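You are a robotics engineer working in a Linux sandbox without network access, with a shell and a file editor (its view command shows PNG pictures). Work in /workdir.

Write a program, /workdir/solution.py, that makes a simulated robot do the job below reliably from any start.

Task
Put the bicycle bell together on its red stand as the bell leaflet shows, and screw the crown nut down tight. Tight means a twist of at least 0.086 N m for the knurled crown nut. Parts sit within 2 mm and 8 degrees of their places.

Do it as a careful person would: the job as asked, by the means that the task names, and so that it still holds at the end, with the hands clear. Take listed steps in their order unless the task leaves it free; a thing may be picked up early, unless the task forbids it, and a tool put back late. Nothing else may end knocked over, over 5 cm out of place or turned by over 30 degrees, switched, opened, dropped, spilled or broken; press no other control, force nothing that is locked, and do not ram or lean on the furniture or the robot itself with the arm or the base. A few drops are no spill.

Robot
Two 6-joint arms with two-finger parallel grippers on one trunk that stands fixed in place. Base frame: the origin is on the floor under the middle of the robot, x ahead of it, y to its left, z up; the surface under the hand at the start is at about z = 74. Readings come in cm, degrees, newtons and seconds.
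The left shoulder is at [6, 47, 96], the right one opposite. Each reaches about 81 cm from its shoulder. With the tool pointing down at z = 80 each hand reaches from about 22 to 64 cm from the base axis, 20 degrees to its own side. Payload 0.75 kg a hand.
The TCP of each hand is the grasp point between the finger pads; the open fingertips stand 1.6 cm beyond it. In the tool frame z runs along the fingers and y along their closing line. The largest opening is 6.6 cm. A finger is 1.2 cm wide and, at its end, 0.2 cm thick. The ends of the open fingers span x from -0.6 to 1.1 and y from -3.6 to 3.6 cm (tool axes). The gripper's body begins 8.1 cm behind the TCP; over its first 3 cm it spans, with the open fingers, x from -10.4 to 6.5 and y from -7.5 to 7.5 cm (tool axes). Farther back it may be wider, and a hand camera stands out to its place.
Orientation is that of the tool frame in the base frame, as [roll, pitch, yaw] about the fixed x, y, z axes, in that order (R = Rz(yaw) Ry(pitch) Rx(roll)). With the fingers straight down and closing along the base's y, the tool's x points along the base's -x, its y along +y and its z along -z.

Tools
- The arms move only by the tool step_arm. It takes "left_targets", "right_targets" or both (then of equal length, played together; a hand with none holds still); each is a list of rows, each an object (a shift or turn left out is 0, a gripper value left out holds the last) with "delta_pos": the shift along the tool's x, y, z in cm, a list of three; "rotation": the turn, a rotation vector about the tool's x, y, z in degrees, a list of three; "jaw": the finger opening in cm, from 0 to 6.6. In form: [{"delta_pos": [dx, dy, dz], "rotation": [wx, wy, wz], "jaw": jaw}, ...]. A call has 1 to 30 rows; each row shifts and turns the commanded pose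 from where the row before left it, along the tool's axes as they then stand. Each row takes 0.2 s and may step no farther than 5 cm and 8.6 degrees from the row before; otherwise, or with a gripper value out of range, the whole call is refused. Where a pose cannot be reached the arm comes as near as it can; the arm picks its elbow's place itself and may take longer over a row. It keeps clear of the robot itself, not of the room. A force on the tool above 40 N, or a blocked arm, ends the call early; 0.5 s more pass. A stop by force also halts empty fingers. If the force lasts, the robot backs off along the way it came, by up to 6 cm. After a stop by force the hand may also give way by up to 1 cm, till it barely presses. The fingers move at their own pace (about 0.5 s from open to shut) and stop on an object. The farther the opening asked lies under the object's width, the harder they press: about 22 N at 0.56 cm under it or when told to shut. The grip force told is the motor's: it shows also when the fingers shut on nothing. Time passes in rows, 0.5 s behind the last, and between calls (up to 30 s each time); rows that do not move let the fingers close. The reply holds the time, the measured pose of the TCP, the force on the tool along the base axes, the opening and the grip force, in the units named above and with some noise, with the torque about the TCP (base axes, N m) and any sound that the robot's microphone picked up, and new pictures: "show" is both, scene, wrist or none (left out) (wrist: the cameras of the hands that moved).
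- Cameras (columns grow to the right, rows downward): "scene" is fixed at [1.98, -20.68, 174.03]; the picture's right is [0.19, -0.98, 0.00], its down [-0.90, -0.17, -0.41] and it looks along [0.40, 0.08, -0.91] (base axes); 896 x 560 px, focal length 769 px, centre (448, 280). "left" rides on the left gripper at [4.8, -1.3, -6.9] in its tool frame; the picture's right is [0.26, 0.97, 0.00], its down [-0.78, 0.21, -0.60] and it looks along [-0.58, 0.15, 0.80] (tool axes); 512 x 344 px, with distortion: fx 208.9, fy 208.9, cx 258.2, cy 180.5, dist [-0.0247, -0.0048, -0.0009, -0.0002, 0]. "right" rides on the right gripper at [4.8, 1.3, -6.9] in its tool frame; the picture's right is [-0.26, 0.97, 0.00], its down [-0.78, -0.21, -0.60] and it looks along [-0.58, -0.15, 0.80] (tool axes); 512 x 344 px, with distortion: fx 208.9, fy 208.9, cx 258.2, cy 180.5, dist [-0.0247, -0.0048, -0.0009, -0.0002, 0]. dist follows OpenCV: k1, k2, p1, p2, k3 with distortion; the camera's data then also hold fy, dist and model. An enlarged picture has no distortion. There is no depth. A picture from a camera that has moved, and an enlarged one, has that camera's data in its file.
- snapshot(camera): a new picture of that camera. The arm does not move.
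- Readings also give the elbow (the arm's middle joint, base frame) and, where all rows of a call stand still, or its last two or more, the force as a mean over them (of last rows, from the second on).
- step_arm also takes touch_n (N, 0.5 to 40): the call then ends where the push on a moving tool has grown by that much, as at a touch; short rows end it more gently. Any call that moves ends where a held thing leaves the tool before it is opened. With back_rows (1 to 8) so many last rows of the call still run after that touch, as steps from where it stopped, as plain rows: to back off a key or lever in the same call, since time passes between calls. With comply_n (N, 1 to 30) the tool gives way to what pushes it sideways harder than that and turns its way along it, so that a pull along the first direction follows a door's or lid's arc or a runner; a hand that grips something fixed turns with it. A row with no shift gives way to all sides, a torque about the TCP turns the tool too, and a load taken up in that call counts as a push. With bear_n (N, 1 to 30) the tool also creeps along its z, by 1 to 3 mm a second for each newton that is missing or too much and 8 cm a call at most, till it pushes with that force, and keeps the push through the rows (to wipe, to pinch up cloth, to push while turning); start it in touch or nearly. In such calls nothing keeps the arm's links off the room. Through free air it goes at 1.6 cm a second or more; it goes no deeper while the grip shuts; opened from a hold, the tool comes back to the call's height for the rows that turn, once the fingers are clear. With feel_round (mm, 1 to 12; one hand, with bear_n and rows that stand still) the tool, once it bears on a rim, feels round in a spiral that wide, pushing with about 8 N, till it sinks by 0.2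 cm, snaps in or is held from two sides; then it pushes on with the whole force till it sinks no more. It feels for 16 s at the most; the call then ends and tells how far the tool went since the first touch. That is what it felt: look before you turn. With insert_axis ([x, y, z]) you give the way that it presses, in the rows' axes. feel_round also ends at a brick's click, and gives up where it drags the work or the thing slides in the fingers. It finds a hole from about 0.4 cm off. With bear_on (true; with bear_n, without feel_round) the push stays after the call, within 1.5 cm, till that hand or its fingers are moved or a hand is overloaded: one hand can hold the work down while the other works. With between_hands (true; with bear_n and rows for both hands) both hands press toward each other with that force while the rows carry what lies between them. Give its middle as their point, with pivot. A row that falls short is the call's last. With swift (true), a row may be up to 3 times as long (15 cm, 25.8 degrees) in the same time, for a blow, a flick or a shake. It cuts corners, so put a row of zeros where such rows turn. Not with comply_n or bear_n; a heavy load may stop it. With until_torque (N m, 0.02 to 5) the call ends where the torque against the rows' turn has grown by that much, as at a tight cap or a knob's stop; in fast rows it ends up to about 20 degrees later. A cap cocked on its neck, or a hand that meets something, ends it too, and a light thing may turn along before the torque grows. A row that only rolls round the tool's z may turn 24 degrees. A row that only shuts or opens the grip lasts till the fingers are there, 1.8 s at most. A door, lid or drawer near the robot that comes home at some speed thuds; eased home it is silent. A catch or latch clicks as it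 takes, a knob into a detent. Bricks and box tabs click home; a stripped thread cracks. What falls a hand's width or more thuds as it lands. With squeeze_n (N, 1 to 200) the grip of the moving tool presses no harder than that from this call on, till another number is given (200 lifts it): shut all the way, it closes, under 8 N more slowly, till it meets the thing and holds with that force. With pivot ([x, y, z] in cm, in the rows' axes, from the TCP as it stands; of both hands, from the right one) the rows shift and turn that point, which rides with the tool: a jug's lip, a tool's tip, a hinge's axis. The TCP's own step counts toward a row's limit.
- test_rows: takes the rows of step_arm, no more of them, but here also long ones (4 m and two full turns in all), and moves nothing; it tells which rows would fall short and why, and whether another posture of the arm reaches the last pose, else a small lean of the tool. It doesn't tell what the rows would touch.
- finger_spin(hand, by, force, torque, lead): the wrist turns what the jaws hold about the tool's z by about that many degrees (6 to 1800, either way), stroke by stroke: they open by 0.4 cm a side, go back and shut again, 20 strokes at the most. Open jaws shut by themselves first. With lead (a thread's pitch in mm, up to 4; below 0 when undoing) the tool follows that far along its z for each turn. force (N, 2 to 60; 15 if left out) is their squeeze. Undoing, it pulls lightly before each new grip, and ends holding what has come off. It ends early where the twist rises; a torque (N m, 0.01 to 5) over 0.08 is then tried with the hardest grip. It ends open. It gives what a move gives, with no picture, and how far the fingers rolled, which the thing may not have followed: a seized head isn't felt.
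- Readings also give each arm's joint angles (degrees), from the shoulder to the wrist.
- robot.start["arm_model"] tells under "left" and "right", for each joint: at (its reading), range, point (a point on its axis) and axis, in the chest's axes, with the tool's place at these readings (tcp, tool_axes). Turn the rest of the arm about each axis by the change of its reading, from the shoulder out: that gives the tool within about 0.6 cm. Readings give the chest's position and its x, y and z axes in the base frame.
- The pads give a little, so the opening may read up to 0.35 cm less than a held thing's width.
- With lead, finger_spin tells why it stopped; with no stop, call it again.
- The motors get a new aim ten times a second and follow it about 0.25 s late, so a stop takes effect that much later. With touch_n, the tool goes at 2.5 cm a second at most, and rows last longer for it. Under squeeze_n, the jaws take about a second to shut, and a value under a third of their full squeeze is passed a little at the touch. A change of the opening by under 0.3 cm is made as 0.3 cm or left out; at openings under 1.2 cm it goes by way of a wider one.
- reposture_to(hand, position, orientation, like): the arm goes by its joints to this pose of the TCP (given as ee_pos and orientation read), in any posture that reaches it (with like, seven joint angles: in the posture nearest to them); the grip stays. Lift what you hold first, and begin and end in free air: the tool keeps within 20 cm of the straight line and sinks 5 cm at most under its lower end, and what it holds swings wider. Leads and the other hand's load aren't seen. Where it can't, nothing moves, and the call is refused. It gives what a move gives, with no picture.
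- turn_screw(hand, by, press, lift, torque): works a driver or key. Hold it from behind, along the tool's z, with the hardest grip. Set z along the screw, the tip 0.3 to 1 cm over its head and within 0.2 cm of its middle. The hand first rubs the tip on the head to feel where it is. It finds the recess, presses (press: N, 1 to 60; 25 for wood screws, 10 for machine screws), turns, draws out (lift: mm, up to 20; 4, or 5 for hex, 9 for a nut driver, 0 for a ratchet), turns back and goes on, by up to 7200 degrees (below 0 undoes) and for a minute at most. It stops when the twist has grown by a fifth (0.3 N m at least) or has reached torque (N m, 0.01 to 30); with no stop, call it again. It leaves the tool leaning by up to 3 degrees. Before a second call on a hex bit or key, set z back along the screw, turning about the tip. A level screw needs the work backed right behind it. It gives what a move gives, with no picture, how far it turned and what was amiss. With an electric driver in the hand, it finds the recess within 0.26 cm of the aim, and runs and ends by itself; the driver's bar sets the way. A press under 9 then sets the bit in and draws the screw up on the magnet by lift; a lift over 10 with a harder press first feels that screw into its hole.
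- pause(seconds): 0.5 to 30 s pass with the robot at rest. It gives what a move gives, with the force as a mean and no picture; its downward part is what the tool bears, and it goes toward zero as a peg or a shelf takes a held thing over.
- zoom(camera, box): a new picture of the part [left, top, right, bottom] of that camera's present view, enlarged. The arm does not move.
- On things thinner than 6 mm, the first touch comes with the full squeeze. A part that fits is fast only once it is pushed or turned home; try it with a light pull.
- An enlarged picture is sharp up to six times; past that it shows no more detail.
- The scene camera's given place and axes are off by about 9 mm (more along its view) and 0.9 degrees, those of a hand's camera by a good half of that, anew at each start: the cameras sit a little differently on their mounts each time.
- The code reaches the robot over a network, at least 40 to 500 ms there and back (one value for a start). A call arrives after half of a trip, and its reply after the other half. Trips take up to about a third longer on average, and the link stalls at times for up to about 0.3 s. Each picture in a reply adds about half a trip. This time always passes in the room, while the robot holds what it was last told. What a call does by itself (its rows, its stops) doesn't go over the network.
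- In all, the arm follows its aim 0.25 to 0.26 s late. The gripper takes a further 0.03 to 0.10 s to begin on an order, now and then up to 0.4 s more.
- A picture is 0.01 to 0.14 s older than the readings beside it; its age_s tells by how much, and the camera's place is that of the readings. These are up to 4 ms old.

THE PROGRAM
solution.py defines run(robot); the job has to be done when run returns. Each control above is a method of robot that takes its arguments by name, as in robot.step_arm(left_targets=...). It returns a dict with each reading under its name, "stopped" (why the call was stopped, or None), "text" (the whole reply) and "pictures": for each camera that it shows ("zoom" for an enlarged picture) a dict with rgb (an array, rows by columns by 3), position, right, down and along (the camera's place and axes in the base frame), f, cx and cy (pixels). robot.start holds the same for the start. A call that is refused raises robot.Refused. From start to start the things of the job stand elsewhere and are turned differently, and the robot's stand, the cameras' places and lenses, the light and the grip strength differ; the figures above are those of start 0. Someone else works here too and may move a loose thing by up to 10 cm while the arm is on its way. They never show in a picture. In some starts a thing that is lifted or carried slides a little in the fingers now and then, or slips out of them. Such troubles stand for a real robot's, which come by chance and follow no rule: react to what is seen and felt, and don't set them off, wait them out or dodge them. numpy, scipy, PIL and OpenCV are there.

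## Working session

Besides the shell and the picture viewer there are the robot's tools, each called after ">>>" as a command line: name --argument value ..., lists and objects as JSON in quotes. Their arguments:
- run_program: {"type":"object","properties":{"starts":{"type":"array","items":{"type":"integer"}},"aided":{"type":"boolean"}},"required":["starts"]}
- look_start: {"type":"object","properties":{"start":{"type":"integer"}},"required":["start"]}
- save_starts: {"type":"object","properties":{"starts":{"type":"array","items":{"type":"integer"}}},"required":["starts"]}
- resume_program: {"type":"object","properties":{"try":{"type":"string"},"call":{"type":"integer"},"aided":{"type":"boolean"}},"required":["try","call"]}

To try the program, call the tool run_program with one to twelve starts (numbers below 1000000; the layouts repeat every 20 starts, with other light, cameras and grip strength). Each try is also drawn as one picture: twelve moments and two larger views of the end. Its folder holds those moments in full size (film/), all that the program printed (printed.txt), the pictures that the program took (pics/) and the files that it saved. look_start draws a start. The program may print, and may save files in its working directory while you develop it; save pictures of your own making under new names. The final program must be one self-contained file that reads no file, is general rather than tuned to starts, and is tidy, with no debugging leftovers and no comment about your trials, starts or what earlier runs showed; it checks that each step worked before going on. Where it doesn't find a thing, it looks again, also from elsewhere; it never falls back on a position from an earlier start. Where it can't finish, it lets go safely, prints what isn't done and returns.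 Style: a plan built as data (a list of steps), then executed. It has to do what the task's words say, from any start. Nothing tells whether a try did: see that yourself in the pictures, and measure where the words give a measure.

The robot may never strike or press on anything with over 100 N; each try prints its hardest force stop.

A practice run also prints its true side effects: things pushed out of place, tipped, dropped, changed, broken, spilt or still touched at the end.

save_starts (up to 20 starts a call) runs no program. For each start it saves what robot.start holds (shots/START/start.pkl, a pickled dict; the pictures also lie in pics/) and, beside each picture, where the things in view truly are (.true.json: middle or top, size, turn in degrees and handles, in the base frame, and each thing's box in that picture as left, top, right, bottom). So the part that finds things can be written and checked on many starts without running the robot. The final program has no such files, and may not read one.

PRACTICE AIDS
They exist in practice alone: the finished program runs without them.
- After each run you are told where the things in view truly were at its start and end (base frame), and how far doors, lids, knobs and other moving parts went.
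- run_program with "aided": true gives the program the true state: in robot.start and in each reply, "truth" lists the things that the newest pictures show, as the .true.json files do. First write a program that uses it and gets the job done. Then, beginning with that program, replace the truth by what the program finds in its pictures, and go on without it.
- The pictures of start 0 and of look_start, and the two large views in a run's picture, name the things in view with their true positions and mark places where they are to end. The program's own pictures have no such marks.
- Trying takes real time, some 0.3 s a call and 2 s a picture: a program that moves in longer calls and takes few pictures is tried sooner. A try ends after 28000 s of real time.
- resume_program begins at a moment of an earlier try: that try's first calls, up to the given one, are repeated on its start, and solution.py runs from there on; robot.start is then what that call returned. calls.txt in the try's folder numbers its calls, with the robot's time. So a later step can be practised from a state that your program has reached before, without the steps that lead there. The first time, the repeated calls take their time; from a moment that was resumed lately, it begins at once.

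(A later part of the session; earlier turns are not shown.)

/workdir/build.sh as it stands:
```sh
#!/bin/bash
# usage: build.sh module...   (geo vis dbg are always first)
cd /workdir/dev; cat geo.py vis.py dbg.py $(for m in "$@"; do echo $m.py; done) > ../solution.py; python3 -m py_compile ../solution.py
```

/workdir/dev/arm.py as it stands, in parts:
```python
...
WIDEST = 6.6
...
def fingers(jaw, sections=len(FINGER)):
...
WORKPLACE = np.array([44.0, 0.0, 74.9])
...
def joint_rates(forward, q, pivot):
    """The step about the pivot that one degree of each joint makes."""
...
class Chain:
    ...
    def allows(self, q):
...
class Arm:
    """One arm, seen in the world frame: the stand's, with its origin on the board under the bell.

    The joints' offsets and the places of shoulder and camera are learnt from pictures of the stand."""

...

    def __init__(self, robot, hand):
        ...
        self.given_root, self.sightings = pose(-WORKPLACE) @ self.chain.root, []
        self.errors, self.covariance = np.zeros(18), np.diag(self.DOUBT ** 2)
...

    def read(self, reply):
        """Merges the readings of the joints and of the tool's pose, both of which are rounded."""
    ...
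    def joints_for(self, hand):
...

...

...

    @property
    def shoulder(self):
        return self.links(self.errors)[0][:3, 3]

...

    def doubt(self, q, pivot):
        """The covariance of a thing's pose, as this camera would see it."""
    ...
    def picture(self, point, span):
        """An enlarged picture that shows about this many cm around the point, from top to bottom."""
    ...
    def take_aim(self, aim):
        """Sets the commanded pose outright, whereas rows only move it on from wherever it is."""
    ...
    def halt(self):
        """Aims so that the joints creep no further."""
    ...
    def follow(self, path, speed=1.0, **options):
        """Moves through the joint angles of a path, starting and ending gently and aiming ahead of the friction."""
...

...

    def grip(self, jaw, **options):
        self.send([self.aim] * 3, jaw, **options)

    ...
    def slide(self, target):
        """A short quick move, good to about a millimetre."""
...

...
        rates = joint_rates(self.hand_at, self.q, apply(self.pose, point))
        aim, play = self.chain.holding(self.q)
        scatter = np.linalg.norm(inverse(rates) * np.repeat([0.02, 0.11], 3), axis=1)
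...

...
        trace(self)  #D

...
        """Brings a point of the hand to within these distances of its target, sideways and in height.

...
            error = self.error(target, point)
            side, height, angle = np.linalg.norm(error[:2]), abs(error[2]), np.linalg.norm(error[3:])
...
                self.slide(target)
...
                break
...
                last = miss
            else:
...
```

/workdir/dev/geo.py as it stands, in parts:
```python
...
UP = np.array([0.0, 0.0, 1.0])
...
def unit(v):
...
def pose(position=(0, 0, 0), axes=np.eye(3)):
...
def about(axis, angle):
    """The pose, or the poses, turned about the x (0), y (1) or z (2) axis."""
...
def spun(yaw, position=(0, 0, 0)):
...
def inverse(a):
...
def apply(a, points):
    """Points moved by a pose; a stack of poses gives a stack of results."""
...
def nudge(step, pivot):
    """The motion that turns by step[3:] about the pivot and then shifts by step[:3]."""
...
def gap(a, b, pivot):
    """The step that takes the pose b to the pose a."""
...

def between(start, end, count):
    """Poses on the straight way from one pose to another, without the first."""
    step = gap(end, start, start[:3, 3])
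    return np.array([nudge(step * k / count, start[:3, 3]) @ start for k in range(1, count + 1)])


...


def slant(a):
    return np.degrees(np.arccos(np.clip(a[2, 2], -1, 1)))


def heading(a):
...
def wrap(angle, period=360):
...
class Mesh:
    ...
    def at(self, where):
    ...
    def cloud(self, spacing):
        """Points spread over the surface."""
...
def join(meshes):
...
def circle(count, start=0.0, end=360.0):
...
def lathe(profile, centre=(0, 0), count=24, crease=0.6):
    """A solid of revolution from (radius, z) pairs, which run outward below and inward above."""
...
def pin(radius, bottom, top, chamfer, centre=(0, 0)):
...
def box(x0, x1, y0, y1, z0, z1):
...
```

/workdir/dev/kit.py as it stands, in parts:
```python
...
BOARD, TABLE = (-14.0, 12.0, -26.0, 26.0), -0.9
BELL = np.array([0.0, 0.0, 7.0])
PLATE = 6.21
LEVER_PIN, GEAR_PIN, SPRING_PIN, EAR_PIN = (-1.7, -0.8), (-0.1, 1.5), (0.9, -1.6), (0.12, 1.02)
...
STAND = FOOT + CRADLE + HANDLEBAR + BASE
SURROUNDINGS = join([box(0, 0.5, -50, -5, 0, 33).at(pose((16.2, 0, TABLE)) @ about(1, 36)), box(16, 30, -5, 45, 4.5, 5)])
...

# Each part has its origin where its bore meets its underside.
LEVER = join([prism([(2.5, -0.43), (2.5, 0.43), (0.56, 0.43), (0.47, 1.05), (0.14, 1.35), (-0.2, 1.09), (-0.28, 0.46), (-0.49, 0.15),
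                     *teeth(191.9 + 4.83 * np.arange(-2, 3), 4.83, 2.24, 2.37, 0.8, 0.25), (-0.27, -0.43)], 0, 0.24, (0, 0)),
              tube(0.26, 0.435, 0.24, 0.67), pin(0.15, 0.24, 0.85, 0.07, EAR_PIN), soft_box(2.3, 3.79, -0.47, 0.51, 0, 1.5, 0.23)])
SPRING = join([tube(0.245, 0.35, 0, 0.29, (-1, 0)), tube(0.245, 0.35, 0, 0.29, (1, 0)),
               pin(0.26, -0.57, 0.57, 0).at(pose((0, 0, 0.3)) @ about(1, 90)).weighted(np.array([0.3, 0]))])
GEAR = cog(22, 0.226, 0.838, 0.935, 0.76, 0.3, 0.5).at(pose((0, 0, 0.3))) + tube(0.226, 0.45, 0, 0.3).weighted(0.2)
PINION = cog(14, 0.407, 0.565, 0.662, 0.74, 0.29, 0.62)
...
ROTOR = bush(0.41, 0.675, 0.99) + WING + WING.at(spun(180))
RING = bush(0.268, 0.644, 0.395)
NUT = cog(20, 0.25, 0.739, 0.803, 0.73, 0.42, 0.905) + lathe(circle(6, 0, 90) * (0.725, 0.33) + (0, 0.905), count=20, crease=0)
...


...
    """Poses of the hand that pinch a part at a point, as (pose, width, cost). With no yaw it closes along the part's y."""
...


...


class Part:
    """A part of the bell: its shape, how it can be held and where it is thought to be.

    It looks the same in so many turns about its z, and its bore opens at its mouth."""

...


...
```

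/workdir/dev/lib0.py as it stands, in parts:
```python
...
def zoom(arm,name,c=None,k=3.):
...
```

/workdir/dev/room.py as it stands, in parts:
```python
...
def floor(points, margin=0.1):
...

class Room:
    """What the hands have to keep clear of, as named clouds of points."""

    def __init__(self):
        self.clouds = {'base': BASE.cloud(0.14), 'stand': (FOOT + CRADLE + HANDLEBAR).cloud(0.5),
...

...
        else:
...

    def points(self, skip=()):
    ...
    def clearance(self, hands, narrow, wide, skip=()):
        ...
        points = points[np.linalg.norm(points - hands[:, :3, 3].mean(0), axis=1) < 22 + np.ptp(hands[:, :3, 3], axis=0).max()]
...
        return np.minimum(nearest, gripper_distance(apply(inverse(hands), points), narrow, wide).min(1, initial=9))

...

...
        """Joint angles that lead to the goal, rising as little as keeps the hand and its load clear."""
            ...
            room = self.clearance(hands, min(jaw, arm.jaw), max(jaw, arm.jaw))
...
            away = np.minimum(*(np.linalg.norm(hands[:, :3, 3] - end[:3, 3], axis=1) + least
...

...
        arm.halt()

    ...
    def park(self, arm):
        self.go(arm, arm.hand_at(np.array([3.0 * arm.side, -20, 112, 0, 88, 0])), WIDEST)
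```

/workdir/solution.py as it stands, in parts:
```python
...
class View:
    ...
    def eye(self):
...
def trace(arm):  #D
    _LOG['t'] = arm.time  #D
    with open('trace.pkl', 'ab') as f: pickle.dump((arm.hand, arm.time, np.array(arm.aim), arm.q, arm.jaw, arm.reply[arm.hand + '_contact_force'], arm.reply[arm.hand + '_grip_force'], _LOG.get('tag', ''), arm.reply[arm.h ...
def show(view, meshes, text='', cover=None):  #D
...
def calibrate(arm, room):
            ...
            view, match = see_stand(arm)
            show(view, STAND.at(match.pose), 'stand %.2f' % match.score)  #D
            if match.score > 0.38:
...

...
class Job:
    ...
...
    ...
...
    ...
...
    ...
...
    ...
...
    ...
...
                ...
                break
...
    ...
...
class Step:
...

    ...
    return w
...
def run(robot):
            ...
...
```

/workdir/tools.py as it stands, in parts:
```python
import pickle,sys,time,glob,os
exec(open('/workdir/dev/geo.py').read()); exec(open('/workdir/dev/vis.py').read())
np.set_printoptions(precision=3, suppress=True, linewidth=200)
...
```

View /workdir/pics/a.png

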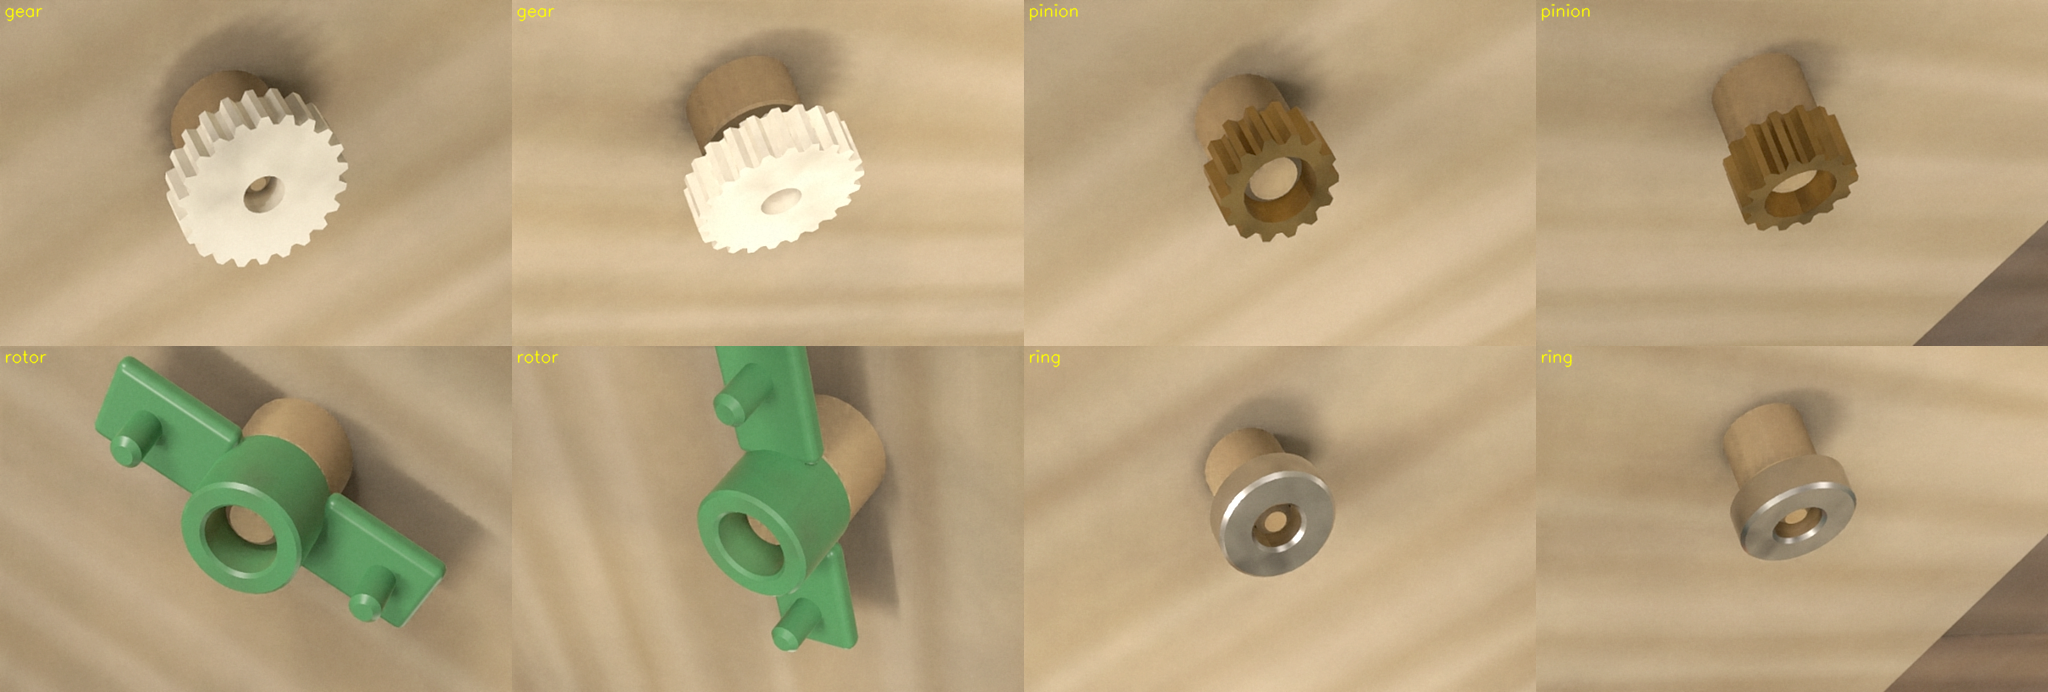

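```bash
cd /workdir
python3 - <<'E'
import re
p='/workdir/dev/kit.py'; s=open(p).read()
s=s.replace("""SURROUNDINGS = join([box(0, 0.5, -50, -5, 0, 33).at(pose((16.2, 0, TABLE)) @ about(1, 36)), box(16, 30, -5, 45, 4.5, 5)])
""","""SURROUNDINGS = join([box(0, 0.5, -50, -5, 0, 33).at(pose((16.2, 0, TABLE)) @ about(1, 36)), box(16, 30, -5, 45, 4.5, 5)])
HOMES = {'gear': spun(8.2, (-8.55, 11.5, 0.6)), 'pinion': spun(12.9, (-8.55, 19, 0.8)), 'rotor': spun(90, (-0.53, 12.5, 0.8)),
         'first ring': pose((-0.25, 20, 0.8)), 'second ring': pose((6.6, 20, 0.8))}
SUPPORTS = join([box(-10.5, -6.05, -15.34, -10.8, 0, 0.9), box(-8.8, -6.23, -20.26, -19.68, 0, 0.9),
                 pin(0.6, 0, 0.8, 0, (3.0, -20.55)), pin(0.21, 0.8, 1.14, 0, (3.0, -20.55)),
                 *(pin(0.55, 0, home[2, 3], 0, home[:2, 3]) for home in HOMES.values())])
""")
s+="""DOME = lathe([(0.27, 2.1), (2.0, 1.5), (2.77, 0.5), (2.77, 0), (2.89, 0), *(circle(12, 0, 88.1) ** (0.7, 1) * (2.89, 1.75) + (0, 0.45)),
              (0.27, 2.1), (2.0, 1.5)], count=64)
DOME.weights[(DOME.edges[:, :2, 2].max(1) > 0.5) & (DOME.edges[:, :2, 2].max(1) < 2.09)] *= 0.3
DOME.weights[np.linalg.norm(DOME.edges[:, :2, :2], axis=2).max(1) < 0.3] *= 5


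def pinches(centre, width, yaws, rolls=(0,), steepest=48, cost=0.0):
    \"\"\"Poses of the hand that pinch a part at a point, as (pose, width, cost). With no yaw it closes along the part's y.\"\"\"
    return [(spun(yaw, centre) @ about(0, roll) @ about(1, pitch + 180) @ pose((np.sign(pitch) * shift, 0, 0)), width,
             cost + shift + (roll / 20) ** 2 + (pitch / 50) ** 2)
            for yaw in yaws for roll in rolls for pitch in range(-steepest, steepest + 1, 6) for shift in (0, 0.25)]


def all_round(count):
    return np.arange(count) * 360 / count


class Part:
    \"\"\"A part of the bell: its shape, how it can be held and where it is thought to be.

    It looks the same in so many turns about its z, and its bore opens at its mouth.\"\"\"

    def __init__(self, name, mesh, turns, grips, mouth=(0, 0, 0)):
        self.name, self.mesh, self.turns, self.mouth = name, mesh, turns, np.array(mouth, float)
        self.grips, self.widths, self.costs = (np.array(column) for column in zip(*grips))
        self.cloud = mesh.cloud(0.14)
        self.middle = (self.cloud.min(0) + self.cloud.max(0)) / 2
        self.radius = np.linalg.norm(self.cloud - self.middle, axis=1).max()
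        self.pose = HOMES.get(name)


def make_parts():
    ring = pinches((0, 0, 0.15), 1.29, all_round(24))
    return {part.name: part for part in (
        Part('lever', LEVER, 1, pinches((3.05, 0.02, 0.6), 0.98, (0, 180))
             + pinches((3.05, 0.02, 0.75), 1.49, (90, 270), steepest=66, cost=0.5)),
        Part('spring', SPRING, 2, pinches((0, 0, 0.22), 0.52, (0, 180), range(-24, 25, 6))
             + pinches((0, 0, 0.14), 2.7, (90, 270), steepest=66, cost=3)),
        Part('gear', GEAR, 22, pinches((0, 0, 0.48), 1.87, all_round(22))),
        Part('pinion', PINION, 14, pinches((0, 0, 0.26), 1.32, all_round(28))),
        Part('rotor', ROTOR, 2, pinches((0, 0, 0.5), 1.35, [side + yaw for side in (0, 180) for yaw in range(-45, 46, 9)])),
        Part('first ring', RING, 24, ring), Part('second ring', RING, 24, ring),
        Part('dome', DOME, 24, pinches((0, 0, 0.27), 5.78, all_round(24), steepest=36), mouth=(0, 0, 2.1)),
        Part('nut', NUT, 20, pinches((0, 0, 0.42), 1.6, all_round(20), steepest=60)))}
"""
open(p,'w').write(s)

p='/workdir/dev/arm.py'; s=open(p).read()
i=s.index("    def creep(self, target, point, seconds=3.0):")
s=s[:i]+'''    def creep(self, error, point):
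        """Aims within the friction of the big joints, so that a point of the hand slowly makes up an error."""
        rates = joint_rates(self.hand_at, self.q, apply(self.pose, point))
        aim, play = self.chain.holding(self.q)
        scatter = np.linalg.norm(inverse(rates) * np.repeat([0.02, 0.11], 3), axis=1)
        push = np.maximum(0.9 * play - 1.1 * scatter, 0.02)[:3]
        weight = np.array([100, 100, 35])
        system = np.r_[weight[:, None] * rates[:3, :3] * push * 4 / self.chain.CREEP[:3], 0.25 * np.eye(3)]
        aim[:3] += push * lsq_linear(system, np.r_[weight * np.clip(error[:3], -0.12, 0.12), 0, 0, 0], (-1, 1)).x
        self.take_aim(aim)

    def wait(self, seconds):
        self.read(self.robot.pause(seconds=seconds))
        trace(self)  #D

    def settle(self, target, across, along, point=(0, 0, 0), slides=4, rounds=50):
        """Brings a point of the hand to within these distances of its target, sideways and in height.

        Each new aim jolts the wrist a little, so an aim is kept for as long as it helps."""
        last = -np.inf
        t0, aims = self.time, 0  #D
        for _ in range(rounds):
            error = self.error(target, point)
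            side, height, angle = np.linalg.norm(error[:2]), abs(error[2]), np.linalg.norm(error[3:])
            miss = (side / 0.03) ** 2 + height / 0.05
            if slides and (side > max(across, 0.16) or height > max(along, 0.25) or angle > 1.0):
                self.slide(target)
                slides, last = slides - 1, -np.inf
            elif side < across and height < along:
                break
            elif miss < last - 0.15:
                self.wait(1.5)
                last = miss
            else:
                self.creep(error, point)
                last = np.inf
                aims += 1  #D
        note('   settled', _, 'slides left', slides, 'aims', aims, 's', int(self.time - t0), error)  #D
        return side < across and height < along
'''
s=s.replace('''    def grip(self, jaw, **options):''','''    def shift(self, goal, speed=0.2, **options):
        """A short straight move."""
        self.follow(self.joints_for(between(self.pose, goal, 4)), speed, **options)

    def grip(self, jaw, **options):''')
s=s.replace("        self.errors, self.covariance = np.zeros(18), np.diag(self.DOUBT ** 2)\n","        self.errors, self.covariance = np.zeros(18), np.diag(self.DOUBT ** 2)\n        self.load = self.held = None\n")
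s=s.replace('''    @property
    def shoulder(self):''','''    def strain(self, hands):
        """How ill the arm's posture suits fine work at these poses; infinite where it can't reach."""
        q = self.joints_for(hands)
        _, _, elbow, roll, pitch, spin = np.moveaxis(q, -1, 0)
        excess = np.maximum([(62 - elbow) / 14, np.abs(roll) / 60, (36 - pitch) / 14, (pitch - 105) / 10, (np.abs(spin) - 152) / 10], 0)
        return np.where(self.chain.allows(q), np.sum(excess ** 2, axis=0), np.inf)

    def obliquity(self, hands):
        """The angle from the vertical at which the camera sees the fingertips."""
        return np.degrees(np.arccos(hands[..., 2, :3] @ unit(inverse(self.palm)[:3, 3])))

    @property
    def shoulder(self):''')
open(p,'w').write(s)

p='/workdir/dev/geo.py'; s=open(p).read()
s=s.replace('''def slant(a):''','''def between(start, end, count):
    """Poses on the straight way from one pose to another, without the first."""
    step = gap(end, start, start[:3, 3])
    return np.array([nudge(step * k / count, start[:3, 3]) @ start for k in range(1, count + 1)])


def raised(a, height):
    return pose(UP * height) @ a


def slant(a):''')
open(p,'w').write(s)

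p='/workdir/dev/room.py'; s=open(p).read()
i=s.index("def between("); j=s.index("class Room:")
s=s[:i]+s[j:]
s=s.replace("""                       'surroundings': SURROUNDINGS.cloud(2.0)}
""","""                       'supports': SUPPORTS.cloud(0.3), 'surroundings': SURROUNDINGS.cloud(2.0)}

    def put(self, part, where):
        part.pose = where
        if where is None:
            self.clouds.pop(part.name, None)
        else:
            self.clouds[part.name] = apply(where, part.cloud)
""")
s=s.replace("""        nearest = np.min(corners[..., 2] - floor(corners, 0.3), axis=1)
""","""        nearest = np.min(corners[..., 2] - floor(corners, 0.3) - np.repeat([0, 0.5], [16, 8]), axis=1)
""")
s=s.replace("""    def route(self, arm, goal, jaw, load=None):""","""    def route(self, arm, goal, jaw):""")
s=s.replace("""            if load is not None:
                room = np.minimum(room, self.load_clearance(hands, load))""","""            if arm.load:
                room = np.minimum(room, self.load_clearance(hands, apply(arm.held, arm.load.cloud[::6])))""")
s=s.replace("""    def go(self, arm, goal, jaw=None, load=None):
        arm.follow(self.route(arm, goal, arm.jaw if jaw is None else jaw, load), jaw=jaw)""","""    def go(self, arm, goal, jaw=None):
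        arm.follow(self.route(arm, goal, arm.jaw if jaw is None else jaw), 0.7 if arm.load else 1.0, jaw=jaw)""")
s=s.replace("np.array([-15.0 * arm.side, -15, 110, 0, 85, 0])","np.array([3.0 * arm.side, -20, 112, 0, 88, 0])")
open(p,'w').write(s)
E
cat > dev/job.py <<'E'


# ---------------------------------------------------------------- handling the parts

SQUEEZE = 10
OPENING, NARROWEST = 0.6, 1.25


def crowding(clearance):
    return np.inf if clearance < 0.04 else (max(0.3 - clearance, 0) / 0.2) ** 2


def release_width(width):
    return min(max(width + OPENING, NARROWEST), WIDEST)


class Job:
    def __init__(self, robot):
        self.robot, self.room, self.parts = robot, Room(), make_parts()
        self.arms = [Arm(robot, hand) for hand in ('left', 'right')]
        self.active, self.fitted = None, []
        for part in self.parts.values():
            self.room.put(part, part.pose)

    def use(self, arm):
        """Only one arm is over the table at a time."""
        if self.active not in (None, arm):
            self.room.park(self.active)
        self.active = arm

    # Planning

    def seat(self, step):
        if step.name == 'spring':
            ear, stud = apply(self.parts['lever'].pose, (*EAR_PIN, 0)), np.array([*SPRING_PIN, 0])
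            x, y, _ = stud - ear
            return spun(np.degrees(np.arctan2(y, x)), (ear + stud) * (0.5, 0.5, 0) + UP * step.place[2])
        if step.base:
            rotor = spun(wrap(heading(self.parts[step.base].pose) - 90, 180))
            return pose(apply(rotor, step.place))
        return spun(step.yaw, step.place)

    def letting_go(self, hand, width, part, heights):
        """The cost of letting go at this pose of the hand or a little higher, and how much higher."""
        clearances = self.room.clearance(pose(np.outer(heights, UP)) @ hand, width, release_width(width), [part.name])
        return min((crowding(clearance) + 4 * height, height) for clearance, height in zip(clearances, heights))

    def best_grip(self, arm, part, targets, heights, limit=20.0):
        """The cheapest way for an arm to take a part to one of the targets: cost, grip's number and target."""
        holding = arm.load is part
        grips, widths = (inverse(arm.held)[None], [arm.width]) if holding else (part.grips, part.widths)
        placing = targets[:, None] @ grips
        costs = arm.strain(placing) + (arm.obliquity(placing) / 20) ** 2
        if not holding:
            costs += part.costs + 0.6 * arm.strain(part.pose @ grips)
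        best, picks, places = (limit, None, None), {}, {}
        for target, grip in zip(*np.unravel_index(np.argsort(costs, axis=None), costs.shape)):
            cost, width, hand = costs[target, grip], widths[grip], placing[target, grip]
            if cost >= best[0]:
                break
            if grip not in picks:
                picks[grip] = 0 if holding else crowding(self.room.clearance(
                    part.pose @ grips[grip, None], width, release_width(width + 0.3), [part.name])[0])
            if cost + picks[grip] < best[0]:
                key = tuple(np.round(hand[:3], 2).ravel())
                if key not in places:
                    places[key] = self.letting_go(hand, width, part, heights)[0]
                best = min(best, (cost + picks[grip] + places[key], grip, targets[target]), key=lambda way: way[0])
        return best

    # Looking

    def cover(self, view, but=None, drift=pose()):
        """All that may hide a thing in a picture."""
        near = [part.mesh.at(part.pose) for part in self.fitted if part is not but]
        meshes = [view.fingers, join([STAND, *near]).at(drift)]
        if self.active.load not in (None, but):
            meshes.append(self.active.load.mesh.at(view.hand @ self.active.held))
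        return join(meshes)

    def look_at(self, arm, part, guess, spread):
        """Where the arm's camera sees a part that lies about at the guess."""
        middle = apply(guess, part.middle)
        view = arm.picture(middle, 2.1 * part.radius + 4 * spread[0])
        covariance = np.diag(spread) ** 2 + WOBBLE
        match = best_fit(view, part.mesh, guess, covariance, 0.5, 4, cover=self.cover(view, part), pivot=middle)
        show(view, part.mesh.at(match.pose), '%s %.2f' % (part.name, match.score), view.fingers)  #D
        note('look', part.name, match.score, gap(match.pose, guess, middle))  #D
        return match

    def check_load(self, arm):
        """Measures how the part lies in the fingers."""
        part = arm.load
        view = arm.picture(apply(arm.pose @ arm.held, part.middle), 2.1 * part.radius + 0.6)
        view.camera = inverse(arm.palm)
        for spread in ((0.06, 0.04, 0.06, 2, 3, 2), (0.25, 0.1, 0.25, 6, 15, 8)):
            match = best_fit(view, part.mesh, arm.held, np.diag(spread) ** 2, 0.55, 3, cover=fingers(arm.jaw), pivot=np.zeros(3))
            if match.score > 0.4:
                break
        show(view, part.mesh.at(match.pose), 'held %.2f' % match.score, fingers(arm.jaw))  #D
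        note('held', part.name, match.score, gap(match.pose, arm.held, np.zeros(3)), 'jaw', arm.jaw, arm.reply[arm.hand + '_grip_force'])  #D
        if match.score > 0.25:
            arm.held = match.pose

    def drift(self, arm):
        """How far the arm's idea of the stand is off, in its present posture."""
        view = arm.picture(BELL - 0.8 * UP, 7.5)
        covariance = arm.doubt(arm.q, BELL) + 2 * WOBBLE
        match = best_fit(view, STAND, pose(), covariance, 0.5, 3, cover=self.cover(view), pivot=BELL)
        show(view, STAND.at(match.pose), 'stand %.2f' % match.score, self.cover(view))  #D
        note('drift', match.score, match.count, gap(match.pose, pose(), BELL))  #D
        return match.pose if match.score > 0.3 else pose()

    # Acting

    def pick(self, arm, part, grip):
        self.use(arm)
        hand, width = part.grips[grip], part.widths[grip]
        _LOG['tag'] = 'pick ' + part.name  #D
        self.room.go(arm, raised(part.pose @ hand, 3.0), WIDEST)
        seen = self.look_at(arm, part, part.pose, (0.2, 0.2, 0.1, 0.5, 0.5, 4)).pose
        arm.shift(raised(seen @ hand, 0.45), jaw=release_width(width + 0.3))
        arm.halt()
        seen = self.look_at(arm, part, seen, (0.05, 0.05, 0.05, 0.3, 0.3, 1)).pose
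        arm.settle(seen @ hand, 0.07, 0.05)
        arm.held = inverse(arm.pose) @ seen
        arm.grip(0, squeeze_n=SQUEEZE)
        arm.wait(1.0)
        note('gripped', part.name, arm.jaw, width, arm.reply[arm.hand + '_grip_force'], gap(inverse(arm.pose) @ seen, arm.held, np.zeros(3)))  #D
        arm.load, arm.width = part, width
        self.room.put(part, None)
        self.check_load(arm)  #D
        arm.shift(raised(arm.pose, 2.0), 0.15)
        arm.halt()
        self.check_load(arm)

    def release(self, arm):
        part, where = arm.load, arm.pose @ arm.held
        arm.grip(release_width(arm.width))
        arm.load = None
        self.room.put(part, where)

    def insert(self, arm, step):
        part = arm.load
        _LOG['tag'] = 'insert ' + part.name  #D
        targets = self.seat(step) @ about(2, all_round(part.turns))
        cost, _, target = self.best_grip(arm, part, targets, step.heights, 40)
        note('insert', part.name, cost)  #D
        above = np.array(step.tips) - apply(target, part.mouth)[2]
        self.room.go(arm, raised(target @ inverse(arm.held), above[0] + 0.8))
        drift = self.drift(arm)
        self.check_load(arm)
        goal, mouth = drift @ target @ inverse(arm.held), apply(arm.held, part.mouth)
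        height = self.letting_go(target @ inverse(arm.held), arm.width, part, step.heights)[1]
        note('q', arm.q, 'oblique', arm.obliquity(goal), 'release', height)  #D
        for tip in above:
            arm.settle(raised(goal, tip + 0.25), 0.04 if tip == above[-1] else 0.1, 0.1, mouth)
            self.drift(arm); arm.picture(apply(arm.pose, mouth), 3)  #D
            arm.settle(raised(goal, tip - 0.25), 0.06 if tip == above[-1] else 0.15, 0.06, mouth, slides=0 if tip == above[-1] else 2)
        held = arm.held; self.check_load(arm); arm.held = held  #D
        if step.name == 'nut': return  #D
        arm.settle(raised(goal, height), 0.15, 0.08, mouth, slides=2, rounds=15)
        held = arm.held; self.check_load(arm); arm.held = held  #D
        self.release(arm)
        arm.picture(apply(target, part.middle), 2.1 * part.radius + 1)  #D
        arm.shift(raised(arm.pose, max(10.5 - arm.pose[2, 3], 1.5)), 0.25)
        self.room.put(part, target)
        self.fitted.append(part)

    def inspect(self, arm, part):
        _LOG['tag'] = 'inspect ' + part.name  #D
        middle = apply(part.pose, part.middle)
        side = unit(middle * (1, 1, 0))
        self.room.go(arm, self.room.vantage(arm, middle, 14, lambda sight, q: 6 * np.abs(sight[:, 2] - 0.72) - 0.7 * sight @ side
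                                            + np.abs(q - arm.q).max(1) / 90), WIDEST)
        drift = self.drift(arm)
        match = self.look_at(arm, part, drift @ part.pose, (0.04, 0.04, 0.12, 2, 2, 5))
        where = inverse(drift) @ match.pose
        note('INSPECT', part.name, match.score, gap(where, part.pose, part.pose[:3, 3]))  #D
        self.room.put(part, where)


class Step:
    """A part, its place and yaw, the heights of the pin ends that its mouth has to pass, and how far it may drop."""

    def __init__(self, name, place, tips, yaw=0.0, base=None, drop=0.3):
        self.name, self.place, self.tips, self.yaw, self.base = name, np.array(place, float), tips, yaw, base
        self.heights = np.linspace(0.08, drop, 4)


PLAN = [
    Step('lever', (*LEVER_PIN, PLATE), [7.08], yaw=-136.3),
    Step('spring', (0, 0, 6.45), [7.07], base='lever'),
    Step('gear', (*GEAR_PIN, PLATE), [7.08], yaw=8.2, drop=0.5),
    Step('pinion', (0, 0, 6.49), [9.7, 8.75], yaw=12.9, drop=1.2),
    Step('rotor', (0, 0, 7.11), [9.7, 8.75], yaw=90, drop=0.6),
    Step('first ring', (0, 1.5, 7.36), [7.96], base='rotor'),
    Step('second ring', (0, -1.5, 7.36), [7.96], base='rotor'),
    Step('dome', (0, 0, 6.75), [9.7], drop=0.5),
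    Step('nut', (0, 0, 9.4), [9.7]),
]
E
cat > dev/e14.py <<'E'
def tiles(robot):
    out=[]
    for v0 in (140,280):
        for u0 in (150,374,598):
            p=robot.zoom(camera='scene',box=[u0,v0,u0+224,v0+140])['pictures']['zoom']; out.append(p)
    return out
def from_truth(part,t,S):
    off={'lever':46.3}.get(part.name,0)
    c=apply(spun(-off),part.cloud); c=(c.min(0)+c.max(0))/2
    w=pose(np.array(t['centre'])-S)@spun(t['yaw'])@pose(-c)@spun(-off)
    w[2,3]=floor(w[:3,3]) if w[2,3]<.5 else .9
    return w
NAMES={'thumb lever':'lever','return spring':'spring','chrome dome':'dome','knurled crown nut':'nut'}
def truth(job):
    T={t['name']:t for t in job.robot.step_arm(left_targets=[{}],show='scene')['truth']}
    S=np.array(T['bell stand']['centre'])*(1,1,0)+(0,0,74.9)
    for k,n in NAMES.items():
        if k in T and job.parts[n] not in job.fitted: job.room.put(job.parts[n],from_truth(job.parts[n],T[k],S))
    return T,S
def run(robot):
    job=Job(robot)
    for a in job.arms: a.halt(); job.room.park(a)
    truth(job)
    for a in job.arms:
        _LOG['tag']='cal'; job.use(a); calibrate(a,job.room); note(a.errors); find_fingertips(a,job.room)
    for step in PLAN:
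        part=job.parts[step.name]
        try:
            targets=job.seat(step)@about(2,all_round(part.turns))
            ways=[(*job.best_grip(a,part,targets,step.heights),a) for a in job.arms]
            note('=====',step.name,[w[0] for w in ways])
            cost,grip,_,arm=min(ways,key=lambda w:w[0])
            if grip is None: continue
            job.pick(arm,part,grip); job.insert(arm,step)
            if step.name=='nut':
                pickle.dump([(a.errors,a.covariance,a.palm,a.held,a.aim,a.load is not None) for a in job.arms],open('state.pkl','wb')); break
            job.inspect(arm,part)
        except Setback as e:
            note('SETBACK',str(e)); print('setback',step.name,str(e)[:100])
            if arm.load: job.release(arm)
            arm.shift(raised(arm.pose,3))
E
cat > fake.py <<'E'
# planner check on the true layouts, with nominal calibration
import pickle,numpy as np,os,json,glob,sys,time
os.makedirs('/tmp/w',exist_ok=True); os.chdir('/tmp/w')
exec(open('/workdir/solution.py').read())
for s in map(int,sys.argv[1:]):
    class R: start=pickle.load(open('/workdir/shots/%d/start.pkl'%s,'rb'))
    T={}
    for f in sorted(glob.glob('/workdir/shots/%d/pics/*.true.json'%s)):
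        d=json.load(open(f)); d=d if isinstance(d,list) else d.get('things',d)
        for t in d: T.setdefault(t['name'],t)
    S=np.array(T['bell stand']['centre'])*(1,1,0)+(0,0,74.9)
    job=Job(R)
    for a in job.arms: a.errors[12:15]=WORKPLACE-S
    for k,n in NAMES.items():
        if k in T: job.room.put(job.parts[n],from_truth(job.parts[n],T[k],S))
    print('start',s,S[:2])
    for step in PLAN:
        part=job.parts[step.name]; t=time.time()
        if part.pose is None: continue
        targets=job.seat(step)@about(2,all_round(part.turns))
        ways=[(*job.best_grip(a,part,targets,step.heights),a) for a in job.arms]
        cost,grip,tg,arm=min(ways,key=lambda w:w[0])
        if grip is None: print('  ',step.name,'NONE %.1fs'%(time.time()-t))
        else:
            h=tg@part.grips[grip]
            print('   %-11s'%step.name,np.round([w[0] for w in ways],1),'w',part.widths[grip],'pick',arm.joints_for(part.pose@part.grips[grip]).round().astype(int),'place',arm.joints_for(h).round().astype(int),'obl %d tilt %d'%(arm.obliquity(h),180-slant(h)),np.round(job.letting_go(h,part.widths[grip],part,step.heights),2),'%.1fs'%(time.time()-t))
        job.room.put(part,targets[0])
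E
export OMP_NUM_THREADS=1 OPENBLAS_NUM_THREADS=1; ./build.sh arm kit room cal job e14 && python3 fake.py 0 1 3 4 6 11 13 14
```

```text
start 0 [44. -4.]
   lever       [20.   1.5] w 1.49 pick [ 25  47  77 -19  63 -61] place [42 43 70 19 69 81] obl 12 tilt 17 [0.32 0.08] 0.0s
   spring      [20.   8.2] w 2.7 pick [ 37  43  83   5  49 140] place [ 46  46  62   5  67 133] obl 22 tilt 6 [2.74 0.3 ] 0.5s
   gear        [1.4 1.3] w 1.87 pick [  65   52   66  -15   41 -147] place [ 43  43  72  23  50 121] obl 8 tilt 24 [0.51 0.08] 0.3s
   pinion      [2.3 3.3] w 1.32 pick [-40  45  80 -16  74 -33] place [ -50   51   57  -14   52 -146] obl 7 tilt 24 [1.21 0.08] 0.4s
   rotor       [1.  8.8] w 1.35 pick [ -41   39   93  -25   30 -129] place [ -50   49   59  -11   50 -153] obl 7 tilt 24 [0.32 0.08] 0.1s
   first ring  [ 1.9 20. ] w 1.29 pick [-29  46  78 -26  65 -61] place [ -47   50   57  -20   57 -128] obl 7 tilt 24 [0.85 0.08] 0.2s
   second ring [ 2.9 20. ] w 1.29 pick [-46  48  78  37  53  82] place [ -48   53   53  -25   54 -126] obl 7 tilt 30 [0.81 0.08] 0.2s
   dome        [ 8.8 20. ] w 5.78 pick [-44  63  45  -3  48   8] place [-52  50  57  -4  49  10] obl 51 tilt 24 [0.32 0.08] 0.1s
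   nut         [ 1.1 20. ] w 1.6 pick [ -35   47   77  -20   36 -137] place [ -50   47   58  -11   53 -153] obl 7 tilt 24 [0.32 0.08] 0.1s
start 1 [44.  1.]
   lever       [6.3 3.2] w 1.49 pick [ 51  37  93   3  45 154] place [ 55  53  48  -6  80 -77] obl 22 tilt 6 [0.32 0.08] 0.1s
   spring      [ 7.8 20. ] w 2.7 pick [-46  43  84 -21  58 -66] place [ -47   50   56  -14   61 -132] obl 11 tilt 17 [2.34 0.3 ] 0.4s
   gear        [1.3 1.8] w 1.87 pick [-44  46  77 -11  72 -31] place [ -45   45   67  -15   57 -128] obl 11 tilt 17 [0.71 0.08] 0.4s
   pinion      [ 1.6 20. ] w 1.32 pick [-46  39  92   6  67  15] place [ -46   48   61  -15   59 -130] obl 11 tilt 17 [0.7  0.08] 0.3s
   rotor       [ 0.9 20. ] w 1.35 pick [ -37   36   97  -18   34 -131] place [ -48   44   67   -9   53 -151] obl 11 tilt 17 [0.32 0.08] 0.1s
   first ring  [ 1.7 20. ] w 1.29 pick [-26  41  88 -20  59 -60] place [ -45   44   66  -15   58 -128] obl 11 tilt 17 [0.74 0.08] 0.3s
   second ring [ 2.1 20. ] w 1.29 pick [-38  45  79  22  56  85] place [ -47   49   56  -14   62 -132] obl 11 tilt 17 [0.85 0.08] 0.2s
   dome        [20.   1.5] w 5.78 pick [34 53 64 17 72 57] place [  54   48   59   -9   56 -152] obl 12 tilt 17 [0.32 0.08] 0.1s
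   nut         [12.  1.] w 1.6 pick [ 49  43  84  -5  70 -12] place [ 49  46  59   8  59 154] obl 12 tilt 17 [0.32 0.08] 0.2s
start 3 [39.  6.]
   lever       [ 1. 20.] w 0.98 pick [-35  54  61 -20  60 -99] place [-64  47  62  18  77  68] obl 12 tilt 17 [0.32 0.08] 0.0s
   spring      [ 7.3 12. ] w 2.7 pick [-65  43  82   6  65  23] place [ -49   38   78   -9   55 -135] obl 17 tilt 12 [2.1 0.3] 0.8s
   gear        [1.3 2.4] w 1.87 pick [-44  35  99 -12  61 -29] place [ -45   32   91  -18   46 -123] obl 12 tilt 17 [0.71 0.08] 0.5s
   pinion      [ 1.7 20. ] w 1.32 pick [-46  29 110   7  58  14] place [ -46   34   87  -17   47 -126] obl 12 tilt 17 [0.7  0.08] 0.7s
   rotor       [ 1. 20.] w 1.35 pick [-32  35  97 -22  53 -63] place [-59  45  64  18  76  71] obl 12 tilt 17 [0.32 0.08] 0.2s
   first ring  [ 1.8 20. ] w 1.29 pick [-23  32 106 -22  51 -53] place [ -45   31   90  -18   47 -124] obl 12 tilt 17 [0.74 0.08] 0.5s
   second ring [ 1.9 20. ] w 1.29 pick [-24  46  76  -8  74 -21] place [ -47   35   83  -16   49 -128] obl 12 tilt 17 [0.85 0.08] 0.5s
   dome        [20.   1.5] w 5.78 pick [42 51 70  1 83  1] place [  62   49   61  -16   51 -140] obl 7 tilt 24 [0.32 0.08] 0.1s
   nut         [0.9 1. ] w 1.6 pick [-65  39  92  13  33 146] place [ -48   29   89  -10   46 -150] obl 12 tilt 17 [0.32 0.08] 0.3s
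start 4 [44. -4.]
   lever       [20.   7.1] w 1.49 pick [41 66 36 -7 69 35] place [ 54  44  66 -12  72 104] obl 40 tilt 11 [0.32 0.08] 0.0s
   spring      [20.   9.3] w 2.7 pick [ 33  63  43   5  71 127] place [ 46  46  62   5  67 133] obl 22 tilt 6 [2.74 0.3 ] 0.3s
   gear        [1.5 1.3] w 1.87 pick [  65   52   66  -15   41 -147] place [ 43  43  72  23  50 121] obl 8 tilt 24 [0.51 0.08] 0.3s
   pinion      [2.3 3.2] w 1.32 pick [-40  45  80 -16  74 -33] place [ -50   51   57  -14   52 -146] obl 8 tilt 24 [1.21 0.08] 0.4s
   rotor       [1.  8.8] w 1.35 pick [ -41   39   93  -25   30 -129] place [ -50   49   59  -11   50 -153] obl 8 tilt 24 [0.32 0.08] 0.1s
   first ring  [ 1.9 20. ] w 1.29 pick [-29  46  78 -26  65 -61] place [ -47   50   57  -20   57 -128] obl 8 tilt 24 [0.85 0.08] 0.2s
   second ring [ 2.9 20. ] w 1.29 pick [-46  48  78  37  53  82] place [ -48   53   53  -25   54 -126] obl 7 tilt 30 [0.81 0.08] 0.2s
   dome        [20.   1.4] w 5.78 pick [31 53 64 -1 81 -2] place [ 45  41  74  12  50 144] obl 12 tilt 17 [0.32 0.08] 0.2s
   nut         [ 1.1 20. ] w 1.6 pick [ -38   50   73  -19   38 -138] place [ -50   47   58  -11   53 -153] obl 8 tilt 24 [0.32 0.08] 0.1s
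start 6 [49.  6.]
   lever       [9.8 2.4] w 0.98 pick [ 67  55  65 -30  82 -47] place [  54   43   77  -14   25 -158] obl 11 tilt 35 [0.32 0.08] 0.0s
   spring      [ 8.6 20. ] w 2.7 pick [ -44   29  114  -13   20 -154] place [ -40   51   55  -15   63 -125] obl 12 tilt 17 [2.34 0.3 ] 0.4s
   gear        [ 1.3 20. ] w 1.87 pick [-36  47  75  -9  74 -25] place [ -37   46   65  -17   59 -120] obl 12 tilt 17 [0.71 0.08] 0.3s
   pinion      [ 1.7 20. ] w 1.32 pick [-24  35  99 -19  56 -50] place [ -39   49   59  -16   62 -122] obl 12 tilt 17 [0.7  0.08] 0.3s
   rotor       [ 0.9 20. ] w 1.35 pick [ -28   38   93  -20   38 -122] place [ -40   44   66  -12   55 -143] obl 12 tilt 17 [0.32 0.08] 0.1s
   first ring  [ 1.7 20. ] w 1.29 pick [-19  45  79 -18  65 -55] place [ -37   46   64  -16   61 -120] obl 12 tilt 17 [0.74 0.08] 0.3s
   second ring [ 2.2 20. ] w 1.29 pick [-13  51  68 -27  64 -76] place [ -38   48   61  -22   58 -118] obl 8 tilt 24 [0.74 0.08] 0.2s
   dome        [20.  3.] w 5.78 pick [ 9 58 62 37 72 62] place [  56   55   53  -23   41 -141] obl 11 tilt 35 [0.32 0.08] 0.0s
   nut         [20.   2.1] w 1.6 pick [25 54 69 41 62 71] place [  54   51   54  -16   41 -153] obl 11 tilt 35 [0.32 0.08] 0.0s
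start 11 [44. -4.]
   lever       [ 2.1 20. ] w 1.49 pick [ -32   47   80  -38   40 -102] place [-60  46  69  11  37 159] obl 8 tilt 30 [0.32 0.08] 0.0s
   spring      [20.   3.5] w 0.52 pick [ 10  34 107  39  46  89] place [  52   35   88  -21   34 -111] obl 19 tilt 26 [1.17 0.08] 0.3s
   gear        [1.5 1.3] w 1.87 pick [  65   52   66  -15   41 -147] place [ 43  43  72  23  50 121] obl 7 tilt 24 [0.51 0.08] 0.4s
   pinion      [2.3 3.2] w 1.32 pick [-40  45  80 -16  74 -33] place [ -50   51   57  -14   52 -146] obl 8 tilt 24 [1.21 0.08] 0.4s
   rotor       [1.  8.6] w 1.35 pick [ -41   39   93  -25   30 -129] place [ -50   49   59  -11   50 -153] obl 8 tilt 24 [0.32 0.08] 0.1s
   first ring  [ 1.9 20. ] w 1.29 pick [-29  46  78 -26  65 -61] place [ -47   50   57  -20   57 -128] obl 8 tilt 24 [0.85 0.08] 0.2s
   second ring [ 3. 20.] w 1.29 pick [-46  48  78  37  53  82] place [ -48   53   53  -25   54 -126] obl 8 tilt 30 [0.81 0.08] 0.1s
   dome        [20.   1.4] w 5.78 pick [  37   43   85  -12   36 -147] place [ 45  41  74  12  50 144] obl 11 tilt 17 [0.32 0.08] 0.2s
   nut         [1.2 0.9] w 1.6 pick [ 67  52  66 -18  70 -60] place [ 45  38  74  10  53 148] obl 11 tilt 17 [0.32 0.08] 0.2s
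start 13 [39.  1.]
   lever       [20.   1.8] w 1.49 pick [ 46  31 106   0  55  -1] place [ 62  48  59 -12  77 -69] obl 16 tilt 12 [0.32 0.08] 0.0s
   spring      [7.3 8.1] w 2.7 pick [-67  42  85   8  42 146] place [ -53   46   63   -8   61 -140] obl 17 tilt 12 [2.1 0.3] 0.7s
   gear        [1.3 1.5] w 1.87 pick [-49  40  88 -13  66 -34] place [ -49   38   79  -15   50 -130] obl 12 tilt 17 [0.71 0.08] 0.4s
   pinion      [1.7 5.4] w 1.32 pick [-54  32 104  12  59  28] place [ -50   41   74  -15   52 -132] obl 12 tilt 17 [0.7  0.08] 0.5s
   rotor       [ 1. 20.] w 1.35 pick [ -39   32  104  -25   35 -110] place [ -50   40   75  -15   53 -132] obl 12 tilt 17 [0.32 0.08] 0.2s
   first ring  [ 1.7 20. ] w 1.29 pick [-29  34 100 -22  52 -60] place [ -49   38   79  -15   51 -130] obl 12 tilt 17 [0.74 0.08] 0.4s
   second ring [ 1.9 20. ] w 1.29 pick [-37  51  66   7  79  21] place [ -51   42   70  -14   54 -134] obl 12 tilt 17 [0.85 0.08] 0.3s
   dome        [20.   1.4] w 5.78 pick [ 38  54  61  -6  82 -17] place [  59   42   71  -11   52 -146] obl 11 tilt 17 [0.32 0.08] 0.2s
   nut         [20.   0.9] w 1.6 pick [ 41  52  66  12  47 143] place [ 51  41  68  13  58 135] obl 11 tilt 17 [0.32 0.08] 0.2s
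start 14 [39. -9.]
   lever       [20.   0.9] w 0.98 pick [  64   38   94  -18   34 -133] place [49 43 70  2 85  5] obl 12 tilt 17 [0.32 0.08] 0.0s
   spring NONE 0.5s
   gear        [1.5 1.4] w 1.87 pick [  67   43   83  -12   39 -145] place [ 45  32  90  18  46 124] obl 12 tilt 17 [0.51 0.08] 0.5s
   pinion      [2.4 1.9] w 1.32 pick [ 64  56  57  10  52 149] place [ 54  50  56 -11  88 -35] obl 12 tilt 17 [0.7  0.08] 0.5s
   rotor       [1.5 2.6] w 1.35 pick [ -45   40   93  -42   32 -102] place [ -54   51   56  -23   50 -132] obl 7 tilt 30 [0.32 0.08] 0.1s
   first ring  [2.  2.5] w 1.29 pick [-35  46  82 -34  63 -61] place [ -53   49   62  -24   47 -130] obl 7 tilt 30 [0.85 0.08] 0.3s
   second ring [ 3.3 13.8] w 1.29 pick [-54  49  76  36  58  76] place [ -55   55   49  -21   53 -135] obl 7 tilt 30 [0.81 0.08] 0.2s
   dome        [20.   1.4] w 5.78 pick [18 42 87  1 69  2] place [  52   28   97  -11   39 -151] obl 12 tilt 17 [0.32 0.08] 0.3s
   nut         [20.   1.2] w 1.6 pick [ 33  47  79  19  33 140] place [ 44  23 100  19  36 139] obl 8 tilt 24 [0.32 0.08] 0.1s
```

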